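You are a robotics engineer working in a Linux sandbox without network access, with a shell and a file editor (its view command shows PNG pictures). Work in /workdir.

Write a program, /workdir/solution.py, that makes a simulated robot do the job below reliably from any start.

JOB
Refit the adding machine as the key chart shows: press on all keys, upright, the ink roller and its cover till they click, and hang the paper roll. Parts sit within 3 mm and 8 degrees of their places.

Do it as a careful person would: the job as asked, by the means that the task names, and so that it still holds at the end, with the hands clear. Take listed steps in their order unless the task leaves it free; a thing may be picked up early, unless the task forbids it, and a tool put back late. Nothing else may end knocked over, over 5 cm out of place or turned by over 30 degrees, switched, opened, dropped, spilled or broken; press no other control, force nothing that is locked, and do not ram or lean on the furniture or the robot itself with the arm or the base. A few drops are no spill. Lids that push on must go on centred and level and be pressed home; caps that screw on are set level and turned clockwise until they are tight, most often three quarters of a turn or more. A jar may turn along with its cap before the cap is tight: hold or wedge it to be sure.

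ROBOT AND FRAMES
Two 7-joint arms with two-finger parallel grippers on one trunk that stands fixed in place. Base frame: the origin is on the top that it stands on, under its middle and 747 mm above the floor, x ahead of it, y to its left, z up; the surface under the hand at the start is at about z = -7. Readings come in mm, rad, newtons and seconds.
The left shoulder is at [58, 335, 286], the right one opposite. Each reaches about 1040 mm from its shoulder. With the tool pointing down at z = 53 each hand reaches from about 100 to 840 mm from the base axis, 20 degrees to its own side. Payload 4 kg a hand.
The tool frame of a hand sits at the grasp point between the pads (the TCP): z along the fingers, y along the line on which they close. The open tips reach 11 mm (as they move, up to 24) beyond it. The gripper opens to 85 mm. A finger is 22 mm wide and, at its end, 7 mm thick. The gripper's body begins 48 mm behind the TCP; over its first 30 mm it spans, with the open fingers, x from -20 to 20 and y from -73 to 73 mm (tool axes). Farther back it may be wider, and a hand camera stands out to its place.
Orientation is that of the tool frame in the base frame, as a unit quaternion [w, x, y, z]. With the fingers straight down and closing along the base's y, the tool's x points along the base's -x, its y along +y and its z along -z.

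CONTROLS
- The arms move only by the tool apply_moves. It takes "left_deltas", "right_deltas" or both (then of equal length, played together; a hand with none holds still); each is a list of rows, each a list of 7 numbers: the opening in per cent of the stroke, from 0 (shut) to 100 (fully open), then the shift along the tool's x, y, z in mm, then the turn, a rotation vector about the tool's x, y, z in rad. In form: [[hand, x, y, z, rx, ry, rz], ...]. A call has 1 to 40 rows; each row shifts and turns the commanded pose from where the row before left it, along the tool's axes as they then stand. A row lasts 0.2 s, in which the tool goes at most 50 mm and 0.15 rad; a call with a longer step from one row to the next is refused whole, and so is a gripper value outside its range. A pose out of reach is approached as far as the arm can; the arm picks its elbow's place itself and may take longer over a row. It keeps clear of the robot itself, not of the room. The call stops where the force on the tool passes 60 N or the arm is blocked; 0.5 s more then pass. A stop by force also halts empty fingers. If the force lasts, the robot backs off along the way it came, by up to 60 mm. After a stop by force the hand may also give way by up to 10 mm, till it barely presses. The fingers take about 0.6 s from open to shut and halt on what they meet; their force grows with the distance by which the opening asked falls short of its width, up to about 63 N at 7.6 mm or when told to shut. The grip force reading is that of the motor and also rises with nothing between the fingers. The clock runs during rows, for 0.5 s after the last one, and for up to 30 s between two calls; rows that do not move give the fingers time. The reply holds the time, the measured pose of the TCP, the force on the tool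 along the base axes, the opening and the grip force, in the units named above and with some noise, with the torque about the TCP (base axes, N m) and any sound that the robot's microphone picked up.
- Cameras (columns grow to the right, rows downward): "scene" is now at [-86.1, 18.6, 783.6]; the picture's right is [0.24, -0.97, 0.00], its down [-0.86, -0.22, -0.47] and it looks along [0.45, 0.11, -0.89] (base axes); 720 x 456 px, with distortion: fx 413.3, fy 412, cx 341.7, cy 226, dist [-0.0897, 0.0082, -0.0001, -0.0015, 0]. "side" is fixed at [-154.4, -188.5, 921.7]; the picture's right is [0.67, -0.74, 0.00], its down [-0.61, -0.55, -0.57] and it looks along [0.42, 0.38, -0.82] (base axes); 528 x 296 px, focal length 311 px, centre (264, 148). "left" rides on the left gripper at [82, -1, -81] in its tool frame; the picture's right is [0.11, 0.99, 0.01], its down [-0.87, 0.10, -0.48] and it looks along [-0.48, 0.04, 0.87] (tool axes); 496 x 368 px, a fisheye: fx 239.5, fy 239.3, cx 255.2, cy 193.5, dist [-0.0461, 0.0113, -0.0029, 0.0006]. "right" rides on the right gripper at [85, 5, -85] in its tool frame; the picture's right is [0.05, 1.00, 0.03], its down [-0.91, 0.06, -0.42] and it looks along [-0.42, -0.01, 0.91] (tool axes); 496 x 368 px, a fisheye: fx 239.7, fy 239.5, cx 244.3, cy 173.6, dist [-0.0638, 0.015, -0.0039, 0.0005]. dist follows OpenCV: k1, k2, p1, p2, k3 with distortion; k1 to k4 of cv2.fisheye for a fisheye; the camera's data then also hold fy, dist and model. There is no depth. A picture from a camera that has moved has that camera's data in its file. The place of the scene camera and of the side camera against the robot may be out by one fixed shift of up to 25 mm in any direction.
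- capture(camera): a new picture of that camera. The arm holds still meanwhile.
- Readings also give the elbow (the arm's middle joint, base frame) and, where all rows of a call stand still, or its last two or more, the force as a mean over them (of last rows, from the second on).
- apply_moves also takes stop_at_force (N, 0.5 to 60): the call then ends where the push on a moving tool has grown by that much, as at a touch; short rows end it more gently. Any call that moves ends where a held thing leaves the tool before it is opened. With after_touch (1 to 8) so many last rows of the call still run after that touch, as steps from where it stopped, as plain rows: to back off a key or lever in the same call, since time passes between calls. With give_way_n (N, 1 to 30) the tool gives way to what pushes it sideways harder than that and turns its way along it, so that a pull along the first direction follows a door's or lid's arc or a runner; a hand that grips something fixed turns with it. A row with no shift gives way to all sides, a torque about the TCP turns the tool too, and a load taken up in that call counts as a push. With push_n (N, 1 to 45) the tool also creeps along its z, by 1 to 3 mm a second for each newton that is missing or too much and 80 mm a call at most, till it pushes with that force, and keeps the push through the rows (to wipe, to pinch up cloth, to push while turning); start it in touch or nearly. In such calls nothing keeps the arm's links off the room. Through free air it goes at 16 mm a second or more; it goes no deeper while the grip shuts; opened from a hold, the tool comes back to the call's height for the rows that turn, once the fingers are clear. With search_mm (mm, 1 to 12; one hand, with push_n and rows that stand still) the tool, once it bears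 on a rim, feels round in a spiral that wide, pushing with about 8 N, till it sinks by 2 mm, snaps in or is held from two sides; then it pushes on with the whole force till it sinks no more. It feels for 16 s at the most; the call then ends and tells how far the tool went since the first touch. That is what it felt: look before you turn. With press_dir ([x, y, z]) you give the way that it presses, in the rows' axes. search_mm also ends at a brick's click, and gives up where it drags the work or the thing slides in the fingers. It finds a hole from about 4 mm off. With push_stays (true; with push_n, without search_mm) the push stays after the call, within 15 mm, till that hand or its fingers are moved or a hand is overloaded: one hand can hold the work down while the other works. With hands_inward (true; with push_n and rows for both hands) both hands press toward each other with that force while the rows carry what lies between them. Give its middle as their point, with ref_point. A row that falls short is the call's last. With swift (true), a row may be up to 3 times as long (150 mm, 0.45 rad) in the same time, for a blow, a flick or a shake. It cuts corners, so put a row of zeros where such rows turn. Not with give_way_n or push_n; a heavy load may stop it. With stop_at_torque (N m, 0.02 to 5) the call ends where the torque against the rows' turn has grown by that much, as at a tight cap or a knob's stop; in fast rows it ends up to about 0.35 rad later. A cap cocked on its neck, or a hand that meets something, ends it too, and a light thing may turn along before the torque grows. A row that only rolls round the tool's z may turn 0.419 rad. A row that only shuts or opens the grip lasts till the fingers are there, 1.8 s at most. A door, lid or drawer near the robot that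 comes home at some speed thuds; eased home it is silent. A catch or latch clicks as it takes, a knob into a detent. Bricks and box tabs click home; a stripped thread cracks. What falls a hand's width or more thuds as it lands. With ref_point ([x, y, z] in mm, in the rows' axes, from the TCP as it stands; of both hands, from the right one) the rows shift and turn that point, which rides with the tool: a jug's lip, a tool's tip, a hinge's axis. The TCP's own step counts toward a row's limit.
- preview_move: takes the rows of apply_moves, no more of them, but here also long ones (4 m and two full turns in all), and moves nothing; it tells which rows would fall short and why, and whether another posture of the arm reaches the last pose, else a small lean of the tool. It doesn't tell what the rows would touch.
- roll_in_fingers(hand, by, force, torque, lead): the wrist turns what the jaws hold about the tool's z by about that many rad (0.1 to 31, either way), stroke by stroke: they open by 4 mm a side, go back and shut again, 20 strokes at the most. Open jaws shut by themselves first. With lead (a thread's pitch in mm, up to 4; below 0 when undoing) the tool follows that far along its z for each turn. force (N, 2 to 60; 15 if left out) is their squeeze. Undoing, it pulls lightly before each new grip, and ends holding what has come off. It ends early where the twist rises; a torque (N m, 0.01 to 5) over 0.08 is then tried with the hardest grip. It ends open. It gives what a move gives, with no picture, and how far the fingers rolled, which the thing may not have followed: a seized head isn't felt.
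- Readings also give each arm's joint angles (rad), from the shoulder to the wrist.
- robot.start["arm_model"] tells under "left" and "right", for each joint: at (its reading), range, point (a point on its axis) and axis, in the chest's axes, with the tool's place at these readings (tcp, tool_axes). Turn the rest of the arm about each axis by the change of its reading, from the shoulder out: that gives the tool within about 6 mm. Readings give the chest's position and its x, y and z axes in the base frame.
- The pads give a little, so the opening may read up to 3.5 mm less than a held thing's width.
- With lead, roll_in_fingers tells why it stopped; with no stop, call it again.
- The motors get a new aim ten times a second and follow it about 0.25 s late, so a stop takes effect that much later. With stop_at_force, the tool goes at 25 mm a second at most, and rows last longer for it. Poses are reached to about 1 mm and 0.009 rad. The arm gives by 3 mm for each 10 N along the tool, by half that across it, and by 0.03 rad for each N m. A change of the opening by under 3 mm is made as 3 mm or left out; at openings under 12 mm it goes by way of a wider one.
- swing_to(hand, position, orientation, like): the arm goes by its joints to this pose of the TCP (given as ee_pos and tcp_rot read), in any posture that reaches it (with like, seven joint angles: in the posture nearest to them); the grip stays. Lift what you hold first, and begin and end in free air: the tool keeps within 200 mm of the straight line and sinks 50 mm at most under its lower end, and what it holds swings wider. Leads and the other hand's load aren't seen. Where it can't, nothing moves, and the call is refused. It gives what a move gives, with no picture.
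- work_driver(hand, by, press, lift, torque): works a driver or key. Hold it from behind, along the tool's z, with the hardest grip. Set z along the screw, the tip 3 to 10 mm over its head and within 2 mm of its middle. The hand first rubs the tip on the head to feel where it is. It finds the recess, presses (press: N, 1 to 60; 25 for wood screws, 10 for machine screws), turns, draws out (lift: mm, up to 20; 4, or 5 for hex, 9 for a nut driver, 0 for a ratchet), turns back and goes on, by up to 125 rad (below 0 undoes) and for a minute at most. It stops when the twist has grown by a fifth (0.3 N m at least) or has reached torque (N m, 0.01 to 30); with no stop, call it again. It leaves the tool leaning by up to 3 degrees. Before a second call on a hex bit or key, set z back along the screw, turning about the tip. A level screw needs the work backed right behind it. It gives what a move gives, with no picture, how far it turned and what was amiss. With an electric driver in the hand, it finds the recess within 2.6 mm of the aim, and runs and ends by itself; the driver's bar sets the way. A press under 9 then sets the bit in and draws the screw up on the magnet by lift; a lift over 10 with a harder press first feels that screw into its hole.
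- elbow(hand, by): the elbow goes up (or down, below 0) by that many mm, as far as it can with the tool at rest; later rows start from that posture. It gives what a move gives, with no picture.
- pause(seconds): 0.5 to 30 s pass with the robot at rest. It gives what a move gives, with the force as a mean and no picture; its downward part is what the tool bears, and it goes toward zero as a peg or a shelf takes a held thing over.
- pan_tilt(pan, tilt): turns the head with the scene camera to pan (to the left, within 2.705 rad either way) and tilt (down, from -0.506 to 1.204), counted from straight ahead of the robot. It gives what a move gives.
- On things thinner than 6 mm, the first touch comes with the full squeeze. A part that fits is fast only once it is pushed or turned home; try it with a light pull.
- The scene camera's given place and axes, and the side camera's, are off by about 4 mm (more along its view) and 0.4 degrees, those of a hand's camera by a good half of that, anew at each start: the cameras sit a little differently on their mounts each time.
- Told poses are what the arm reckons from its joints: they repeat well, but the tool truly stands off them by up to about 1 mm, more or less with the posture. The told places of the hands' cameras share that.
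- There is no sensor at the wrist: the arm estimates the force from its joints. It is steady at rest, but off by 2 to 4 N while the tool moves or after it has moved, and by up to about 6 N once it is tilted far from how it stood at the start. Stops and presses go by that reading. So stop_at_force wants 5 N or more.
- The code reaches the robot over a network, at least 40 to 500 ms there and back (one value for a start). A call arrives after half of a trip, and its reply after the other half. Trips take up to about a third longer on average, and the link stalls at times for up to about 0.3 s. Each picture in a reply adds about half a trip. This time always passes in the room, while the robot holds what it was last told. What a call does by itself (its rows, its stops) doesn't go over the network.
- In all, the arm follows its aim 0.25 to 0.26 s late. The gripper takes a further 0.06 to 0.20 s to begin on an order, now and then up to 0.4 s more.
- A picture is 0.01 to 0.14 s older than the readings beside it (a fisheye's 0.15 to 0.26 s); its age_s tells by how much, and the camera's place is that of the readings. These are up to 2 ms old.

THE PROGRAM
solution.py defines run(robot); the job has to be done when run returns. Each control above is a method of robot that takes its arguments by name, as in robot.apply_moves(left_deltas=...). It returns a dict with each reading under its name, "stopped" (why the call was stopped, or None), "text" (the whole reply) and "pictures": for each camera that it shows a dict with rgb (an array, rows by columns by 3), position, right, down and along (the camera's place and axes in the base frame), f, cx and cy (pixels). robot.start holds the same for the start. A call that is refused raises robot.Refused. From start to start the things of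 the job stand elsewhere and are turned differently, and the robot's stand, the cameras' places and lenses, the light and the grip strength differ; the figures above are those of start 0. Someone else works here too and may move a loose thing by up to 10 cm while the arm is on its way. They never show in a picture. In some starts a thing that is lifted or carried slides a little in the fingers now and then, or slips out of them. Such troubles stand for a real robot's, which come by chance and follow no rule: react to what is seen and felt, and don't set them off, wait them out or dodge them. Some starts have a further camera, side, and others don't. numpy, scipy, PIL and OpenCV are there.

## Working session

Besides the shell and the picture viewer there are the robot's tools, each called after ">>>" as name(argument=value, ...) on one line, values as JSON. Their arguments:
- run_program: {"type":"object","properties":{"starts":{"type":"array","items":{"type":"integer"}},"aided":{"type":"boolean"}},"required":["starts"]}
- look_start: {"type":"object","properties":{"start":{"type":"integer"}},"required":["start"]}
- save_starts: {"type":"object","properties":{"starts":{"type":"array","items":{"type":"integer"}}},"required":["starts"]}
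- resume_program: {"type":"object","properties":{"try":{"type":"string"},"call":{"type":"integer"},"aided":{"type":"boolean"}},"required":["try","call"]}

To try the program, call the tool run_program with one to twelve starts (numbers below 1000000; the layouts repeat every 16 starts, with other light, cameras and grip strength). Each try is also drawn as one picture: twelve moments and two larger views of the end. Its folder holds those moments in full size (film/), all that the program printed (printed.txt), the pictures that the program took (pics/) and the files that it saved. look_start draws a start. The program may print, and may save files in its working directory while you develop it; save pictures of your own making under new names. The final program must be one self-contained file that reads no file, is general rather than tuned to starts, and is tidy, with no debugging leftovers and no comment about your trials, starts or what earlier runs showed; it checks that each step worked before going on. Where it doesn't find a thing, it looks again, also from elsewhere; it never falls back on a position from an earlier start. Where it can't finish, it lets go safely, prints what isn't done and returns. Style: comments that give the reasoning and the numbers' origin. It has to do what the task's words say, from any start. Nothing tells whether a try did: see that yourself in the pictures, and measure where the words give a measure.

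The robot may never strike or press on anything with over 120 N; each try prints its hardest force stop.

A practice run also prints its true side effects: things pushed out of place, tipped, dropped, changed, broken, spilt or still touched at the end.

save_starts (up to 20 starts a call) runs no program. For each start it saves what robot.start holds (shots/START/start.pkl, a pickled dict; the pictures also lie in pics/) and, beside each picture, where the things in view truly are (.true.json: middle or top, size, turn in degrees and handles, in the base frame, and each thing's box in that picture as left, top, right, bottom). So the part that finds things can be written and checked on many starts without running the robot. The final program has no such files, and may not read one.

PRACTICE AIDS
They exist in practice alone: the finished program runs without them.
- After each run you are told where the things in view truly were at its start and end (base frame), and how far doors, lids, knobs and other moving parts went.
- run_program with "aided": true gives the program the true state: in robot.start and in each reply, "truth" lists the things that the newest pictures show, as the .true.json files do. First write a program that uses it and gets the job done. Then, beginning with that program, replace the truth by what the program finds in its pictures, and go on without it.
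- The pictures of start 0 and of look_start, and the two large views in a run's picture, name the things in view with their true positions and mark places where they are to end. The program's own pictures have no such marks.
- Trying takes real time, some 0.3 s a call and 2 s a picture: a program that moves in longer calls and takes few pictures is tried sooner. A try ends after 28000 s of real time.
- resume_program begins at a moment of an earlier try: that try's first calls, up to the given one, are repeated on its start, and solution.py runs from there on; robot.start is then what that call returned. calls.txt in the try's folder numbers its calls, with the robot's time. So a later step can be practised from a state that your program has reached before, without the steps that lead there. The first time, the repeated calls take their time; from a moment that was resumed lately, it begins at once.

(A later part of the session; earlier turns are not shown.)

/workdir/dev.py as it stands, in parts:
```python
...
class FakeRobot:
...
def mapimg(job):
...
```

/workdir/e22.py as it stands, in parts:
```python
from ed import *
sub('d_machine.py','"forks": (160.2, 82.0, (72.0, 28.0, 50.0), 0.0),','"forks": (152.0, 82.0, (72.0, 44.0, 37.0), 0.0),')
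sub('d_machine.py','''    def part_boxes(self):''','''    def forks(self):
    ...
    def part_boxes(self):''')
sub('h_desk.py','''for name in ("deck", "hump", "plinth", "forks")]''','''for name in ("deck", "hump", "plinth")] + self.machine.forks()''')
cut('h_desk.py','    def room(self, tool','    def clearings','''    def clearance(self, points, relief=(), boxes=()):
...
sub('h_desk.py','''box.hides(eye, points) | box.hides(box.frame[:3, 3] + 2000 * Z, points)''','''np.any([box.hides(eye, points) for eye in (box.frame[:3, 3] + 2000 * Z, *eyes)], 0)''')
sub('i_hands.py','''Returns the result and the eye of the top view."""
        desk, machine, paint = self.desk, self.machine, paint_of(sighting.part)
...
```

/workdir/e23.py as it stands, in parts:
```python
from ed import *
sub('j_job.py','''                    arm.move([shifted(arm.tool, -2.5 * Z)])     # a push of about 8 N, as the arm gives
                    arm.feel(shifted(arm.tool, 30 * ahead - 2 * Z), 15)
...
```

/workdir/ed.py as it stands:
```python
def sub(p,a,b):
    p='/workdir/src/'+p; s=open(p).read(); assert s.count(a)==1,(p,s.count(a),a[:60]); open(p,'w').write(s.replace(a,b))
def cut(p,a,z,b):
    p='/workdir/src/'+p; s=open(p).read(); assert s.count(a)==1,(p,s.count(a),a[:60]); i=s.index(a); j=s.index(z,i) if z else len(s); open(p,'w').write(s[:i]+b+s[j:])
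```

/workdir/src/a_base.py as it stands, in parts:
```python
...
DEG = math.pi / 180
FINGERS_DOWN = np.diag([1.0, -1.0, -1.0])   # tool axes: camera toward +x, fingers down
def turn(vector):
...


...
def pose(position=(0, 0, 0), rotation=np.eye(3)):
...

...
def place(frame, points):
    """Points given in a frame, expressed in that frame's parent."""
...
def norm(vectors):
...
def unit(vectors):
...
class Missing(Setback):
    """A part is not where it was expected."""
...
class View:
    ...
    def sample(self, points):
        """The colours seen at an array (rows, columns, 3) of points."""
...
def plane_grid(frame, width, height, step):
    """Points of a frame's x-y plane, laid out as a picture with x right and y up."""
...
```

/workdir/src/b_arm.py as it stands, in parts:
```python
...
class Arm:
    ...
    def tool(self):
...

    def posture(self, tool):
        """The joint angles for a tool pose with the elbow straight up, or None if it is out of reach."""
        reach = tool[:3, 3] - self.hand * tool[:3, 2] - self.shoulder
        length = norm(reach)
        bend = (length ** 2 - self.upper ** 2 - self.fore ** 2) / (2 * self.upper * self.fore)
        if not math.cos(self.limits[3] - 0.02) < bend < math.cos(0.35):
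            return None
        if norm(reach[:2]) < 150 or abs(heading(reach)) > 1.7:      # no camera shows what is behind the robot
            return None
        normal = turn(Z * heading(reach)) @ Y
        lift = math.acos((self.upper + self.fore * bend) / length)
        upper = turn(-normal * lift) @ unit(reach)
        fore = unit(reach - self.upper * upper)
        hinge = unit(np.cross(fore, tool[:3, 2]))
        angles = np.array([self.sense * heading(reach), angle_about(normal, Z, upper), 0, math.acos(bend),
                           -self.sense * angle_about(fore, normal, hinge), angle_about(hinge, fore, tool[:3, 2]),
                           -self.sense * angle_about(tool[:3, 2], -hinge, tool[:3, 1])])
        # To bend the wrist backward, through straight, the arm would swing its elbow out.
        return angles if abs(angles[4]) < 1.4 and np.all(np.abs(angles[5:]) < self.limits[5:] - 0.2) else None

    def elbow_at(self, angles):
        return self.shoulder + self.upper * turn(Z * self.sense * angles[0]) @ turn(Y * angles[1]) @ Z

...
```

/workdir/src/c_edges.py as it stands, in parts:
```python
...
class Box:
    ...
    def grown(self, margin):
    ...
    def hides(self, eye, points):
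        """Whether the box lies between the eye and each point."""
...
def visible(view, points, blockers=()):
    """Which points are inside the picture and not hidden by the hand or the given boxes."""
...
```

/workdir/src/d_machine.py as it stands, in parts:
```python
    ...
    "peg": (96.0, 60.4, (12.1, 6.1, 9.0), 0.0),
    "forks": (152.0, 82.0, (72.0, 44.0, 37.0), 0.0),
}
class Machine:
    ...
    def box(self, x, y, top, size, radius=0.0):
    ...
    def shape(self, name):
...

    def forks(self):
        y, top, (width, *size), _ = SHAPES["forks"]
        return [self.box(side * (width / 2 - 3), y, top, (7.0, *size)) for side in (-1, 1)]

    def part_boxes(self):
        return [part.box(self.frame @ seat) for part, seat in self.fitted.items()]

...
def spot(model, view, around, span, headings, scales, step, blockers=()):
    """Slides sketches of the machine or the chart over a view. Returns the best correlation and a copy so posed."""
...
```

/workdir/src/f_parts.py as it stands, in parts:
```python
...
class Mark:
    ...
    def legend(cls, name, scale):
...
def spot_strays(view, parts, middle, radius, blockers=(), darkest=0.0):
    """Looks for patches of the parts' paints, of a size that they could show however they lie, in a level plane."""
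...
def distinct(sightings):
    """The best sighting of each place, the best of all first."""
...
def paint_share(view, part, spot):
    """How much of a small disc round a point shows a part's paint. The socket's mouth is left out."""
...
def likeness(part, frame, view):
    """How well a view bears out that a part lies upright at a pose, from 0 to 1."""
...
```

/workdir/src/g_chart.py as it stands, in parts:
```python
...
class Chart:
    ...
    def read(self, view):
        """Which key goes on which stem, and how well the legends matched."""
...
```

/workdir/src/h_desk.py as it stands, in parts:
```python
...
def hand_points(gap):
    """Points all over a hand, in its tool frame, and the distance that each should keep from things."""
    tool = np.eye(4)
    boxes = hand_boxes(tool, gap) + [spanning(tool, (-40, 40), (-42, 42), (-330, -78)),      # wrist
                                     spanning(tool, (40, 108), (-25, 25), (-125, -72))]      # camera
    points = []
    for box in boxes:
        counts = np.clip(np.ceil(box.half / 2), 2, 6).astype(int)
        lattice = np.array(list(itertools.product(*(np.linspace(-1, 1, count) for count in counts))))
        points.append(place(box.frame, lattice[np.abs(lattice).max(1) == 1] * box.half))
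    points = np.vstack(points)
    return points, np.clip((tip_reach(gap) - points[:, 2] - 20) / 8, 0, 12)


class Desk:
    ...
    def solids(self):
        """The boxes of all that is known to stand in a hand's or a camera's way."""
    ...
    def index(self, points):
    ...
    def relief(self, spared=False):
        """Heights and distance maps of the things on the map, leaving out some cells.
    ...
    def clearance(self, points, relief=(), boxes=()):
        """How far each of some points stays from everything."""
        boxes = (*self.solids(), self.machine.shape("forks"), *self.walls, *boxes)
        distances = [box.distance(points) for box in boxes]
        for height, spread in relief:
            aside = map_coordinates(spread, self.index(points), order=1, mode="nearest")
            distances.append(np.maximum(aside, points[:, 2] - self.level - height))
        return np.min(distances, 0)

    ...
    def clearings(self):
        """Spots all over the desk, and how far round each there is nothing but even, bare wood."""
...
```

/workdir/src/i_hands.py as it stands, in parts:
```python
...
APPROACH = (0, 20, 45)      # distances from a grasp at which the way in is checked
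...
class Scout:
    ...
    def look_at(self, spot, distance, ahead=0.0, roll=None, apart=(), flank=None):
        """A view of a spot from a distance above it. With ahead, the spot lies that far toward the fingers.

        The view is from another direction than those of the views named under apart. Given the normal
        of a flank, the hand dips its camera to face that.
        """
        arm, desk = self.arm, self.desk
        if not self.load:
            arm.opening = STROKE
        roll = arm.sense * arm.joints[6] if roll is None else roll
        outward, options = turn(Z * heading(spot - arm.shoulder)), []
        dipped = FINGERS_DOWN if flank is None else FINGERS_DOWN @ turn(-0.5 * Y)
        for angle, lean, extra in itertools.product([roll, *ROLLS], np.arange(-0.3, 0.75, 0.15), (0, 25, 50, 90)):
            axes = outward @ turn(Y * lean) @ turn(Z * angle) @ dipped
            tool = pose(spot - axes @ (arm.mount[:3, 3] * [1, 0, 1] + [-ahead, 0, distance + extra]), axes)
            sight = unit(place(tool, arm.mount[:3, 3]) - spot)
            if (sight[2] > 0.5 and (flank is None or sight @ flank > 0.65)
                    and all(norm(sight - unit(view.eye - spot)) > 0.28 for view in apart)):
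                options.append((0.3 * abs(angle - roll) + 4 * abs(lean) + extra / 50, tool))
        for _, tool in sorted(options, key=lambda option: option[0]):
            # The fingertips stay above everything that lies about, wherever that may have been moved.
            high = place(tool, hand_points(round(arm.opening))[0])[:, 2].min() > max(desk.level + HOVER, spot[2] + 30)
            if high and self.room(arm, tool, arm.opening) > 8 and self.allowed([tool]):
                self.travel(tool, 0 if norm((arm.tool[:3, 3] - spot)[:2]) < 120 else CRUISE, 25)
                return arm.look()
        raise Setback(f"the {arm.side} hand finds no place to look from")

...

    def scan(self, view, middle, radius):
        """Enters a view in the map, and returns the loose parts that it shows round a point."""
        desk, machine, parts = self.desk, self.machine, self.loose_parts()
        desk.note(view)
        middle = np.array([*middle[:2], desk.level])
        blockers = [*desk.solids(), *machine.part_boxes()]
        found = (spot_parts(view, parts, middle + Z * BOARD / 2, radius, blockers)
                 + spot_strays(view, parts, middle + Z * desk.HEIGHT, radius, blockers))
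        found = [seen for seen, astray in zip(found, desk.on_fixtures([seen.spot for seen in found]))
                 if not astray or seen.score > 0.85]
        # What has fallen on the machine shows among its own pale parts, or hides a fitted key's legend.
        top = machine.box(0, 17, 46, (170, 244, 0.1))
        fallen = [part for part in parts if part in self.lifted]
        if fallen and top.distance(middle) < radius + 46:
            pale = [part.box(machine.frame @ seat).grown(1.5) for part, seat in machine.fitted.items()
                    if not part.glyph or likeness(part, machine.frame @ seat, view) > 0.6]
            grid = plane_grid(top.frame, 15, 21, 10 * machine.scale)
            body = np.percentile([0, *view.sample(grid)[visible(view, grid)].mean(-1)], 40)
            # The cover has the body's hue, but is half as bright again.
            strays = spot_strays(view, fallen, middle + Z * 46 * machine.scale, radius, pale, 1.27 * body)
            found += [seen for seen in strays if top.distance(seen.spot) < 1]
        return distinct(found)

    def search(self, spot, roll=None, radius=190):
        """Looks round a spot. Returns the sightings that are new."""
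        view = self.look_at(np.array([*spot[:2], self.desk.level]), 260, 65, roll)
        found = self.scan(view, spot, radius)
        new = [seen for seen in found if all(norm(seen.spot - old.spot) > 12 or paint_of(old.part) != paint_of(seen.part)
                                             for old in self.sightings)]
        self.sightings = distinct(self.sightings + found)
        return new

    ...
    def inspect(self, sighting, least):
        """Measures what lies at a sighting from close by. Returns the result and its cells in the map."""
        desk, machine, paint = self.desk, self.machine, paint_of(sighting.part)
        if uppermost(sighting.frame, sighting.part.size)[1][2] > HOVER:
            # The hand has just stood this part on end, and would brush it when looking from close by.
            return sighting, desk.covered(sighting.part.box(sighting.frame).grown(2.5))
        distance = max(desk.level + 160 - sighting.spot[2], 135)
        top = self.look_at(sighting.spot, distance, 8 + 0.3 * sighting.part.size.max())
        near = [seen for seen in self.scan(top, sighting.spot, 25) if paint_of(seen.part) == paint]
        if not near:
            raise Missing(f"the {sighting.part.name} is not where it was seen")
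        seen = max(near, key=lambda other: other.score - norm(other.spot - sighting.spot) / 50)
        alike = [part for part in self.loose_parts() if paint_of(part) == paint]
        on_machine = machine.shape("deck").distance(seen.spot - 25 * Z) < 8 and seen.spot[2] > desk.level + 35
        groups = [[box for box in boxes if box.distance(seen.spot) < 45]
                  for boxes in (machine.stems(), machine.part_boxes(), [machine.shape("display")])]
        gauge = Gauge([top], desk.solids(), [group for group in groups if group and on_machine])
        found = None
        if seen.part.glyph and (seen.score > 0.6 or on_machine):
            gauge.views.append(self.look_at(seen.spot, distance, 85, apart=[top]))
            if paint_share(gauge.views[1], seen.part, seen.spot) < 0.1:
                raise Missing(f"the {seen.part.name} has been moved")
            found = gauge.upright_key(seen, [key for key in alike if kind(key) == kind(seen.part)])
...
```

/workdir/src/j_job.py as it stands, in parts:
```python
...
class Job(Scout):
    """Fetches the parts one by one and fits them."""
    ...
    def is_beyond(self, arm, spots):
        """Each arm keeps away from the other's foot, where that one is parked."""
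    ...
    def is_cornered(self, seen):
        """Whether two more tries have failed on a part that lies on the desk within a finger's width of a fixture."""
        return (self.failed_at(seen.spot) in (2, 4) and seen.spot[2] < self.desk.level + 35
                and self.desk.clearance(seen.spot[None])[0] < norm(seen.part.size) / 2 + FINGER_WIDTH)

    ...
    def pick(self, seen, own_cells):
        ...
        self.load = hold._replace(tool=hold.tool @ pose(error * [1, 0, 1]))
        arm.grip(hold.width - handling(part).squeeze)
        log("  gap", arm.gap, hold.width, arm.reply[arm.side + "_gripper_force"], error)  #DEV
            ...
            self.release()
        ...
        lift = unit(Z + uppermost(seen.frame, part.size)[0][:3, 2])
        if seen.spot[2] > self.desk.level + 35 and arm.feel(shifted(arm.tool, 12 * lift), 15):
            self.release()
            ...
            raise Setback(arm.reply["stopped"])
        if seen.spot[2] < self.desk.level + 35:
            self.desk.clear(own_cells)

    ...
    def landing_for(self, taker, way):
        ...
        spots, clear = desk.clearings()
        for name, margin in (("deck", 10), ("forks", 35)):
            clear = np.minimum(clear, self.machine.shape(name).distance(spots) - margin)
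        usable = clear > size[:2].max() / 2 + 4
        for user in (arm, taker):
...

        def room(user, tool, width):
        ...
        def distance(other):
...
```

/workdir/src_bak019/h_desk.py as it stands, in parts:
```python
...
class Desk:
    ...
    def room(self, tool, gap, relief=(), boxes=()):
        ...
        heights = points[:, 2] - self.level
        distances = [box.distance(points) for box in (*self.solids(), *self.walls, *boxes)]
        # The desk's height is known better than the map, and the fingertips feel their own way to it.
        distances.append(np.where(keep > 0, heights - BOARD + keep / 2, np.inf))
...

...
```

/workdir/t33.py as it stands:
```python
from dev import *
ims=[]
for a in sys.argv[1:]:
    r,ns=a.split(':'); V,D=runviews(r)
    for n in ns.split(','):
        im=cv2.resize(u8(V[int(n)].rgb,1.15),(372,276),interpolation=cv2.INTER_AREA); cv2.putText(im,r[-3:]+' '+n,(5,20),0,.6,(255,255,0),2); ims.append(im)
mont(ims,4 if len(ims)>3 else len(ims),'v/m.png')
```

```bash
cd /workdir && sed -n '/RESULT equals/,/RESULT cover/p' runs/021_start175/log.txt | cut -c1-150 | head -14; cat >> t66.py <<'E'
desk=job.desk; spots,clear=desk.clearings(); im=mapimg(job)
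size=np.abs(way[:3,:3]@h.part.size); ok=clear>size[:2].max()/2+4
rel=desk.relief()
for s in spots[ok]:
    r=norm((s-job.arm.shoulder)[:2])
    if r<275 or job.is_beyond(job.arm,s): continue
    best=max(job.room(job.arm,pose(s+Z*size[2]/2,turn(Z*a))@way@h.tool,h.span+7,rel,approach=APPROACH[::2]) for a in np.arange(0,6.28,.2))
    i,j=desk.index(s); cv2.circle(im,(int(i),int(399-j)),3,(0,160,0) if best>3 else (0,0,255) if best>-7 else (0,0,0) if best==-99 else (255,140,0),-1)
cv2.imwrite('v/m.png',im[...,::-1])
E
python t66.py 021_start172:63 > /dev/null
```

```text
592 c359 p63 RESULT equals True 131.90
628 c384 p68   ways [(0.71, 'cover', 0.0, -0.0, 1.0), (-0.71, 'cover', -0.0, 0.0, -1.0)]
628 c384 p68   confirmed 0.48 1.00
628 c384 p68 seen cover 0.82 0.96 [ 403.45 -359.03   21.04] 18.07 tilt 0.00
628 c384 p68 grasp 7.04 50.18 59.18 lean 0 [ -0.08 344.77  37.97   0.     0.     0.4 ]
646 c392 p69   there 0.47 0.00 [0. 0. 0.] True
651 c395 p69   gap 50.80 50.18 25.30 [ 0.37 -0.02  0.17]
667 c401 p70 set down cover True [ 0.45  1.18 -2.14] [347.   -95.    10.47] 0
703 c426 p75   ways [(0.78, 'cover', -0.0, -0.0, 1.0), (-0.78, 'cover', 0.0, 0.0, -1.0)]
703 c426 p75   confirmed 0.45 1.00
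703 c426 p75 seen cover 0.89 0.90 [347.79 -93.67  12.49] -161.67 tilt 0.00
703 c426 p75 grasp 6.80 50.18 59.18 lean 0 [  0.69 372.53  29.42   0.    -0.     2.77]
716 c430 p76   there 0.44 0.00 [0. 0. 0.] True
722 c434 p76   gap 50.80 50.18 25.50 [ 0.44 -0.09 -0.08]
```

View /workdir/v/m.png

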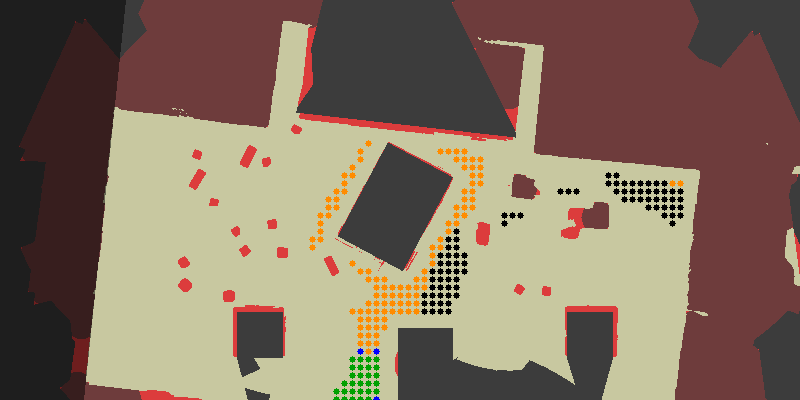

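```bash
cd /workdir && cat > e24.py <<'E'
from ed import *
sub('d_machine.py','"forks": (152.0, 82.0, (72.0, 44.0, 37.0), 0.0),','"forks": (160.2, 82.0, (72.0, 28.0, 37.0), 0.0),')
E
python e24.py; cat > t67.py <<'E'
from dev import *
import inspect as I
job=Job(FakeRobot()); a=job.right; print(a.limits)
src=open('src/b_arm.py').read(); i=src.index('    def posture'); j=src.index('    def elbow_at')
import textwrap; code=textwrap.dedent(src[i:j]); code=code[:code.rindex('return angles')]+'return angles\n'; exec(code)
for r in (280,340,420):
  print(r)
  for deg in range(0,181,15):
    ax=turn(Z*deg*DEG)@turn(Y*55*DEG)@turn(Z*math.pi)@FINGERS_DOWN
    q=posture(a,pose(a.shoulder*[1,1,0]+[r,0,20],ax)); print(deg,None if q is None else q[[1,3,4,5,6]],end='; ')
  print()
E
python t67.py
```

```text
[3.05 2.2  3.05 2.53 3.05 2.04 3.05]
280
0 [ 1.12  1.51 -0.    1.48  3.14]; 15 [ 1.11  1.53  0.11  1.46 -3.07]; 30 [ 1.1   1.58  0.23  1.41 -3.02]; 45 [ 1.07  1.67  0.35  1.34 -2.98]; 60 [ 1.05  1.78  0.47  1.24 -2.97]; 75 [ 1.02  1.91  0.62  1.12 -3.  ]; 90 [ 1.01  2.06  0.8   1.01 -3.08]; 105 [1.01 2.23 1.04 0.91 3.04]; 120 [1.05 2.41 1.36 0.86 2.77]; 135 None; 150 None; 165 None; 180 None; 
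340
0 [ 1.2   1.25 -0.    1.66  3.14]; 15 [ 1.19  1.27  0.12  1.63 -3.05]; 30 [ 1.17  1.34  0.25  1.57 -2.96]; 45 [ 1.13  1.44  0.37  1.48 -2.9 ]; 60 [ 1.1   1.58  0.5   1.36 -2.88]; 75 [ 1.06  1.74  0.65  1.23 -2.89]; 90 [ 1.02  1.91  0.83  1.09 -2.95]; 105 [ 1.    2.1   1.08  0.98 -3.1 ]; 120 [1.02 2.29 1.41 0.92 2.94]; 135 [1.08 2.49 1.81 1.   2.63]; 150 None; 165 None; 180 None; 
420
0 [ 1.36  0.79 -0.    1.94  3.14]; 15 [ 1.35  0.83  0.14  1.91 -3.  ]; 30 [ 1.31  0.94  0.28  1.82 -2.88]; 45 [ 1.25  1.09  0.4   1.69 -2.79]; 60 [ 1.19  1.27  0.53  1.53 -2.74]; 75 [ 1.13  1.47  0.67  1.36 -2.73]; 90 [ 1.07  1.68  0.85  1.2  -2.78]; 105 [ 1.03  1.89  1.09  1.05 -2.89]; 120 [ 1.    2.1   1.43  0.96 -3.1 ]; 135 [1.02 2.31 1.84 1.   2.92]; 150 [1.09 2.5  2.25 1.21 2.72]; 165 None; 180 None; 
```

```bash
cd /workdir && cat > e25.py <<'E'
from ed import *
sub('b_arm.py','''        # To bend the wrist backward, through straight, the arm would swing its elbow out.
        return angles if abs(angles[4]) < 1.4 and np.all(np.abs(angles[5:]) < self.limits[5:] - 0.2) else None
''','''        # To bend the wrist backward, through straight, the arm would swing its elbow out.
        # With the camera turned up, the last joint is always near its end, and less can be spared.
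        spare = [0.2, 0.2 if tool[2, 0] < 0.3 else 0.06]
        return angles if abs(angles[4]) < 1.4 and np.all(np.abs(angles[5:]) < self.limits[5:] - spare) else None
''')
E
python e25.py; python t66.py 021_start172:63 | tail -10; f() { echo == $1 $2; sed -n "/DROP $2/,/RESULT $2/p" runs/021_start$1/log.txt | grep -E "SETBACK| seen |grasp|set down|landed|  new|drag" | cut -d' ' -f3- | cut -c1-88 | head -$3; }; f 173 clear 5; f 174 equals 6; f 178 equals 6; f 174 paper 5; f 176 paper 7; f 178 paper 6
```

```text
280 xxxx.......x...........................xxxxxxxx............xxxx
330 xxxxxx..............................xxxxxxxxxxxx.........xxxxxx
380 xxxxxxxx..........................xxxxxxxxxxxx.............xxxx
430 xxxxxxxxxx......................xxxxxxxxxxxx..................x
480 .xxxxxxxxxx....................xxxxxxxxxxx.....................
530 ..xxxxxxxxx....................xxxxxxxxx.......................
[[  0.     0.08  -1.   139.  ]
 [  0.     1.     0.08 -63.  ]
 [  1.     0.     0.     2.94]
 [  0.     0.     0.     1.  ]]
== 173 clear
p32 SETBACK dropped [455.5  26.2 134.8] 13.20 
p33   new [('clear', 0.93, 457, 66, 5)]
p35 SETBACK the clear was not seen from two sides [456.9  63.2  71.7] 85.10 
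p37 SETBACK the clear was not seen from two sides [456.8  63.1  71.2] 85.10 
p39 SETBACK the clear was not seen from two sides [456.1  62.7  71.2] 85.10 
== 174 equals
p96 SETBACK dropped [441.2  29.  137. ] 12.50 
p97   new [('equals', 0.86, 450, 41, 8)]
p99 SETBACK the equals was not seen from two sides [448.9  35.   75.6] 85.30 
p101 SETBACK the equals was not seen from two sides [449.6  34.3  74.9] 85.30 
p103 SETBACK the equals was not seen from two sides [450.1  34.4  74.5] 85.30 
p105 SETBACK the equals was not seen from two sides [450.7  31.9  74.9] 85.30 
== 178 equals
p66 SETBACK dropped [490.3 107.  134.5] 11.00 
p67   new [('equals', 0.86, 492, 108, 6)]
p69 seen equals 0.89 0.90 [490.72 108.3    6.1 ] -51.57 tilt 0.00
p69 SETBACK there is no room yet to grip the equals [491.6 105.3  90.7] 85.10 
p71 seen equals 0.89 0.92 [490.57 108.38   5.68] -51.72 tilt 0.00
p71 SETBACK there is no room yet to grip the equals [490.6 104.3  95.8] 85.10 
== 174 paper
p299 SETBACK dropped [405.7 115.9 136.3] 44.00 
p300   new []
p301   new [('paper roll', 0.46, 336, 43, 42)]
p302 SETBACK the paper roll is not where it was seen [336.2  93.7  95.6] 85.30 
p303   new [('paper roll', 0.75, 272, -76, 25), ('paper roll', 0.5, 430, 165, 9)]
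== 176 paper
p200 SETBACK dropped [392.1  64.9 133.4] 45.20 
p201   new []
p202   new []
p203   new [('paper roll', 0.5, 403, 37, 5)]
p204 SETBACK the paper roll is not where it was seen [396.6  94.9  90.2] 85.00 
p205   new []
p206   new []
== 178 paper
p258 SETBACK dropped [486.3 134.4 134.8] 41.40 
p259   new [('paper roll', 0.62, 488, 207, 21), ('paper roll', 0.42, 370, 125, 37)]
p260 SETBACK the paper roll is not where it was seen [457.4 254.9  67.8] 85.10 
p261   new [('paper roll', 0.68, 486, 209, 21), ('paper roll', 0.59, 520, 321, 21), ('pa
p262 SETBACK the paper roll is not where it was seen [467.3 263.3  68.3] 85.10 
p263   new [('paper roll', 0.67, 488, 207, 21)]
```

```bash
cd /workdir && python t33.py 021_start173:34,35 021_start178:68,260 021_start174:300,301 021_start176:201,203; sed -n "/DROP equals/,/RESULT equals/p" runs/021_start178/log.txt | grep -E "SETBACK|grasp|drag" | cut -d' ' -f3- | cut -c1-88 | head -8
```

```text
p66 SETBACK dropped [490.3 107.  134.5] 11.00 
p69 SETBACK there is no room yet to grip the equals [491.6 105.3  90.7] 85.10 
p71 SETBACK there is no room yet to grip the equals [490.6 104.3  95.8] 85.10 
p75 SETBACK there is no room yet to grip the equals [490.  105.2  96.1] 85.10 
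p99 SETBACK there is no room yet to grip the equals [491.8 106.5  98.3] 85.10 
p101 SETBACK there is no room yet to grip the equals [491.  104.8  99.2] 85.10 
p105 SETBACK there is no room yet to grip the equals [489.8 104.5  97.7] 85.10 
p129 SETBACK there is no room yet to grip the equals [491.6 105.9  96.8] 85.10 
```

View /workdir/v/m.png

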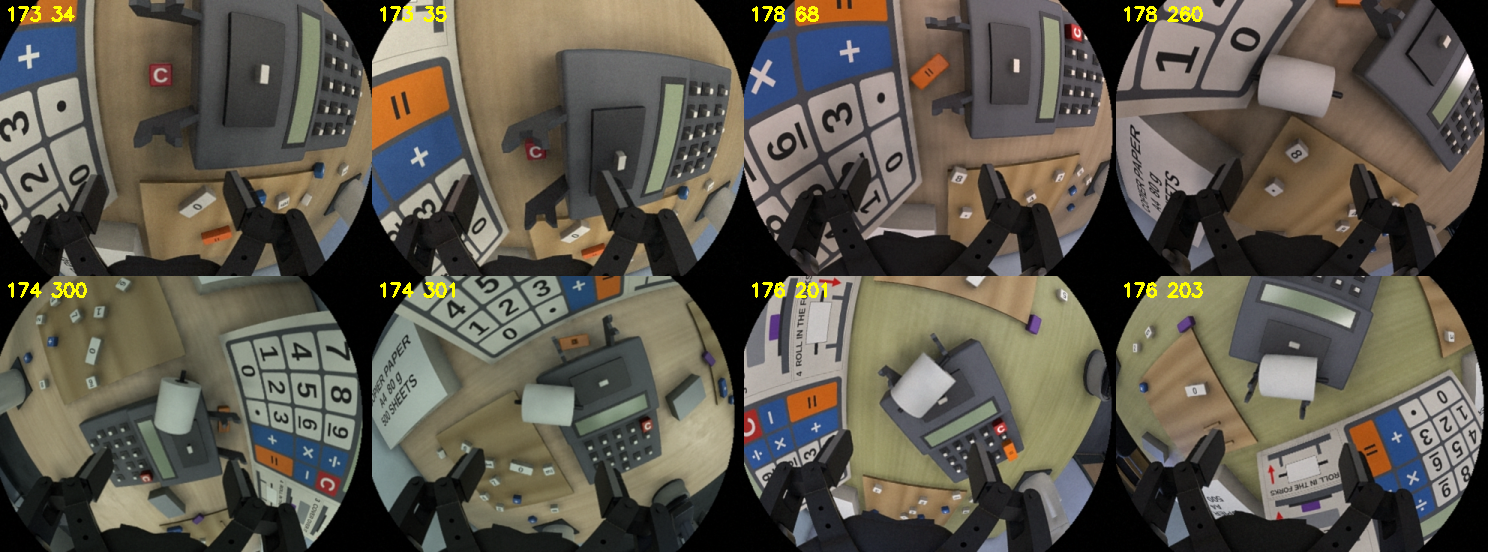

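```bash
cd /workdir && cat > e26.py <<'E'
from ed import *
sub('d_machine.py','''    "forks": (160.2, 82.0, (72.0, 28.0, 37.0), 0.0),
''','')
cut('d_machine.py','    def forks(self):','    def part_boxes','''    def forks(self):
        return [self.box(x, 156.0, 82.0, (7.0, 36.0, 37.0)) for x in (-33.0, 33.0)]

''')
sub('h_desk.py','''        boxes = (*self.solids(), self.machine.shape("forks"), *self.walls, *boxes)
        distances = [box.distance(points) for box in boxes]
''','''        distances = [box.distance(points) for box in (*self.solids(), *self.walls, *boxes)]
''')
sub('h_desk.py','np.clip(np.ceil(box.half / 2), 2, 6)','np.clip(np.ceil(box.half / 2), 2, [6, 10, 6])')
sub('j_job.py','''        for name, margin in (("deck", 10), ("forks", 35)):
            clear = np.minimum(clear, self.machine.shape(name).distance(spots) - margin)
''','''        for box, margin in zip((self.machine.shape("deck"), *self.machine.forks()), (10, 45, 45)):
            clear = np.minimum(clear, box.distance(spots) - margin)
''')
sub('i_hands.py','''            sight = unit(place(tool, arm.mount[:3, 3]) - spot)
            if (sight[2] > 0.5 and (flank is None or sight @ flank > 0.65)
                    and all(norm(sight - unit(view.eye - spot)) > 0.28 for view in apart)):
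                options.append((0.3 * abs(angle - roll) + 4 * abs(lean) + extra / 50, tool))
''','''            eye = place(tool, arm.mount[:3, 3])
            sight = unit(eye - spot)
            if (sight[2] > 0.5 and (flank is None or sight @ flank > 0.65)
                    and all(norm(sight - unit(view.eye - spot)) > 0.28 for view in apart)):
                hidden = any(box.hides(eye, spot) for box in screens)
                options.append((0.3 * abs(angle - roll) + 4 * abs(lean) + extra / 50 + 3 * hidden, tool))
''')
sub('i_hands.py','''        dipped = FINGERS_DOWN if''','''        screens = [box.grown(5) for box in desk.solids() if apart and 9 < box.distance(spot) < 100]
        dipped = FINGERS_DOWN if''')
cut('i_hands.py','''        # What has fallen on the machine''','''        return distinct(found)''','''        fallen = [part for part in parts if part in self.lifted]
        if fallen and machine.shape("deck").distance(middle) < radius + 25:
            found += self.scan_machine(view, fallen, middle, radius)
''')
sub('i_hands.py','''    def search(self, spot''','''    def scan_machine(self, view, parts, middle, radius):
        """What has fallen on the machine shows among its own pale parts, or hides a fitted key's legend."""
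        machine, half = self.machine, max(part.size.min() for part in parts) / 2
        top = machine.box(0, 17, 38.5 + half, (155, 229, 0))
        pale = [part.box(machine.frame @ seat).grown(1.5) for part, seat in machine.fitted.items()
                if not part.glyph or likeness(part, machine.frame @ seat, view) > 0.6]
        grid = plane_grid(top.frame, 15, 21, 10 * machine.scale)
        body = np.percentile([0, *view.sample(grid)[visible(view, grid)].mean(-1)], 40)
        # The cover has the body's hue, but is half as bright again.
        strays = spot_strays(view, parts, [*middle[:2], top.frame[2, 3]], radius, pale, 1.27 * body)
        return [seen for seen in strays if top.distance(seen.spot) < 1.2 * half]

    def search(self, spot''')
sub('i_hands.py','''        on_machine = machine.shape("deck").distance(seen.spot - 25 * Z) < 8 and seen.spot[2] > desk.level + 35
''','''        on_machine = self.is_on_machine(seen)
''')
sub('i_hands.py','''    def scan(self, view''','''    def is_on_machine(self, seen):
        return seen.spot[2] > self.desk.level + 35 and self.machine.shape("deck").distance(seen.spot - 35 * Z) < 30

    def scan(self, view''')
sub('j_job.py','if seen.spot[2] > self.desk.level + 35 and arm.feel','if self.is_on_machine(seen) and arm.feel')
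sub('j_job.py','''        if seen.spot[2] < self.desk.level + 35:
''','''        if not self.is_on_machine(seen):
''')
sub('j_job.py','and seen.spot[2] < self.desk.level + 35\n','and not self.is_on_machine(seen)\n')
sub('i_hands.py','''        if not near:
            raise Missing(f"the {sighting.part.name} is not where it was seen")
        seen = max(near, key=lambda other: other.score - norm(other.spot - sighting.spot) / 50)
''','''        # From close by, a part's paint may run into that of a neighbour.
        if not near and (sighting.score < 0.6 or paint_share(top, sighting.part, sighting.spot) < 0.8):
            raise Missing(f"the {sighting.part.name} is not where it was seen")
        seen = max(near, default=sighting, key=lambda other: other.score - norm(other.spot - sighting.spot) / 50)
''')
E
python e26.py && grep -n '"forks"' src/*.py; ./build.sh dev x_corner.py; python t65.py 021_start178:69; python t61.py 019_start144:235 018_start124:275
```

```text
2523 solution.py
021_start178 [-10.77 160.9    6.1 ] [0.78 0.63 0.  ]
019_start144 235 False [('cover', 0.47, -27, -32, 53)]
018_start124 275 True [('cover', 0.49, 4, 82, 48), ('cover', 0.47, -25, -29, 48)]Traceback (most recent call last):
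  File "/workdir/t65.py", line 4, in <module>
    rel=job.desk.relief(job.desk.covered(seen.part.box(seen.frame).grown(2.5),vs[0].eye))
                        ~~~~~~~~~~~~~~~~^^^^^^^^^^^^^^^^^^^^^^^^^^^^^^^^^^^^^^^^^^^^^^^^
  File "/workdir/src/h_desk.py", line 106, in covered
    cells[cells] = np.any([box.hides(eye, points) for eye in (box.frame[:3, 3] + 2000 * Z, *eyes)], 0)
                           ~~~~~~~~~^^^^^^^^^^^^^
  File "/workdir/src/c_edges.py", line 35, in hides
    start = place(back, eye)
  File "/workdir/src/a_base.py", line 43, in place
    return np.asarray(points, float) @ frame[:3, :3].T + frame[:3, 3]
           ~~~~~~~~~~~~~~~~~~~~~~~~~~^~~~~~~~~~~~~~~~~
ValueError: matmul: Input operand 0 does not have enough dimensions (has 0, gufunc core with signature (n?,k),(k,m?)->(n?,m?) requires 1)
```

```bash
cd /workdir && ls && wc -l src/*.py && cat build.sh
```

```text
build.sh
cal.pkl
collect.py
dev.py
devtail.py
e20.py
e21.py
e22.py
e23.py
e24.py
e25.py
e26.py
ed.py
ex_lib.py
geo.py
lg.sh
mont.py
o1.txt
o2.txt
pics
runs
shots
sight.pkl
signs.pkl
solution.py
src
src_bak019
src_old1
src_old2
src_old3
start0
t1.py
t10.py
t11.py
t12.py
t13.py
t14.py
t15.py
t16.py
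t17.py
t18.py
t19.py
t2.py
t20.py
t21.py
t22.py
t23.py
t3.py
t30.py
t31.py
t32.py
t33.py
t34.py
t35.py
t36.py
t37.py
t38.py
t4.py
t40.py
t41.py
t42.py
t43.py
t44.py
t45.py
t46.py
t47.py
t48.py
t49.py
t5.py
t50.py
t51.py
t52.py
t53.py
t54.py
t55.py
t56.py
t57.py
t58.py
t6.py
t60.py
t61.py
t62.py
t63.py
t64.py
t65.py
t66.py
t67.py
t7.py
t8.py
t9.py
tops.pkl
v
x0.pkl
x_corner.py
x_drop.py
x_prev.py
x_rel.py
   161 src/a_base.py
   186 src/b_arm.py
   162 src/c_edges.py
   186 src/d_machine.py
   226 src/e_fit.py
   414 src/f_parts.py
    64 src/g_chart.py
   151 src/h_desk.py
   381 src/i_hands.py
   528 src/j_job.py
  2459 total
#!/bin/sh
# ./build.sh dev | final
cd /workdir
if [ "$1" = final ]; then cat src/*.py | grep -v '#DEV' | sed 's/\bsay(/print(/' > solution.py; else cat src/*.py devtail.py $2 > solution.py; fi
python -c "import solution" && wc -l solution.py
```

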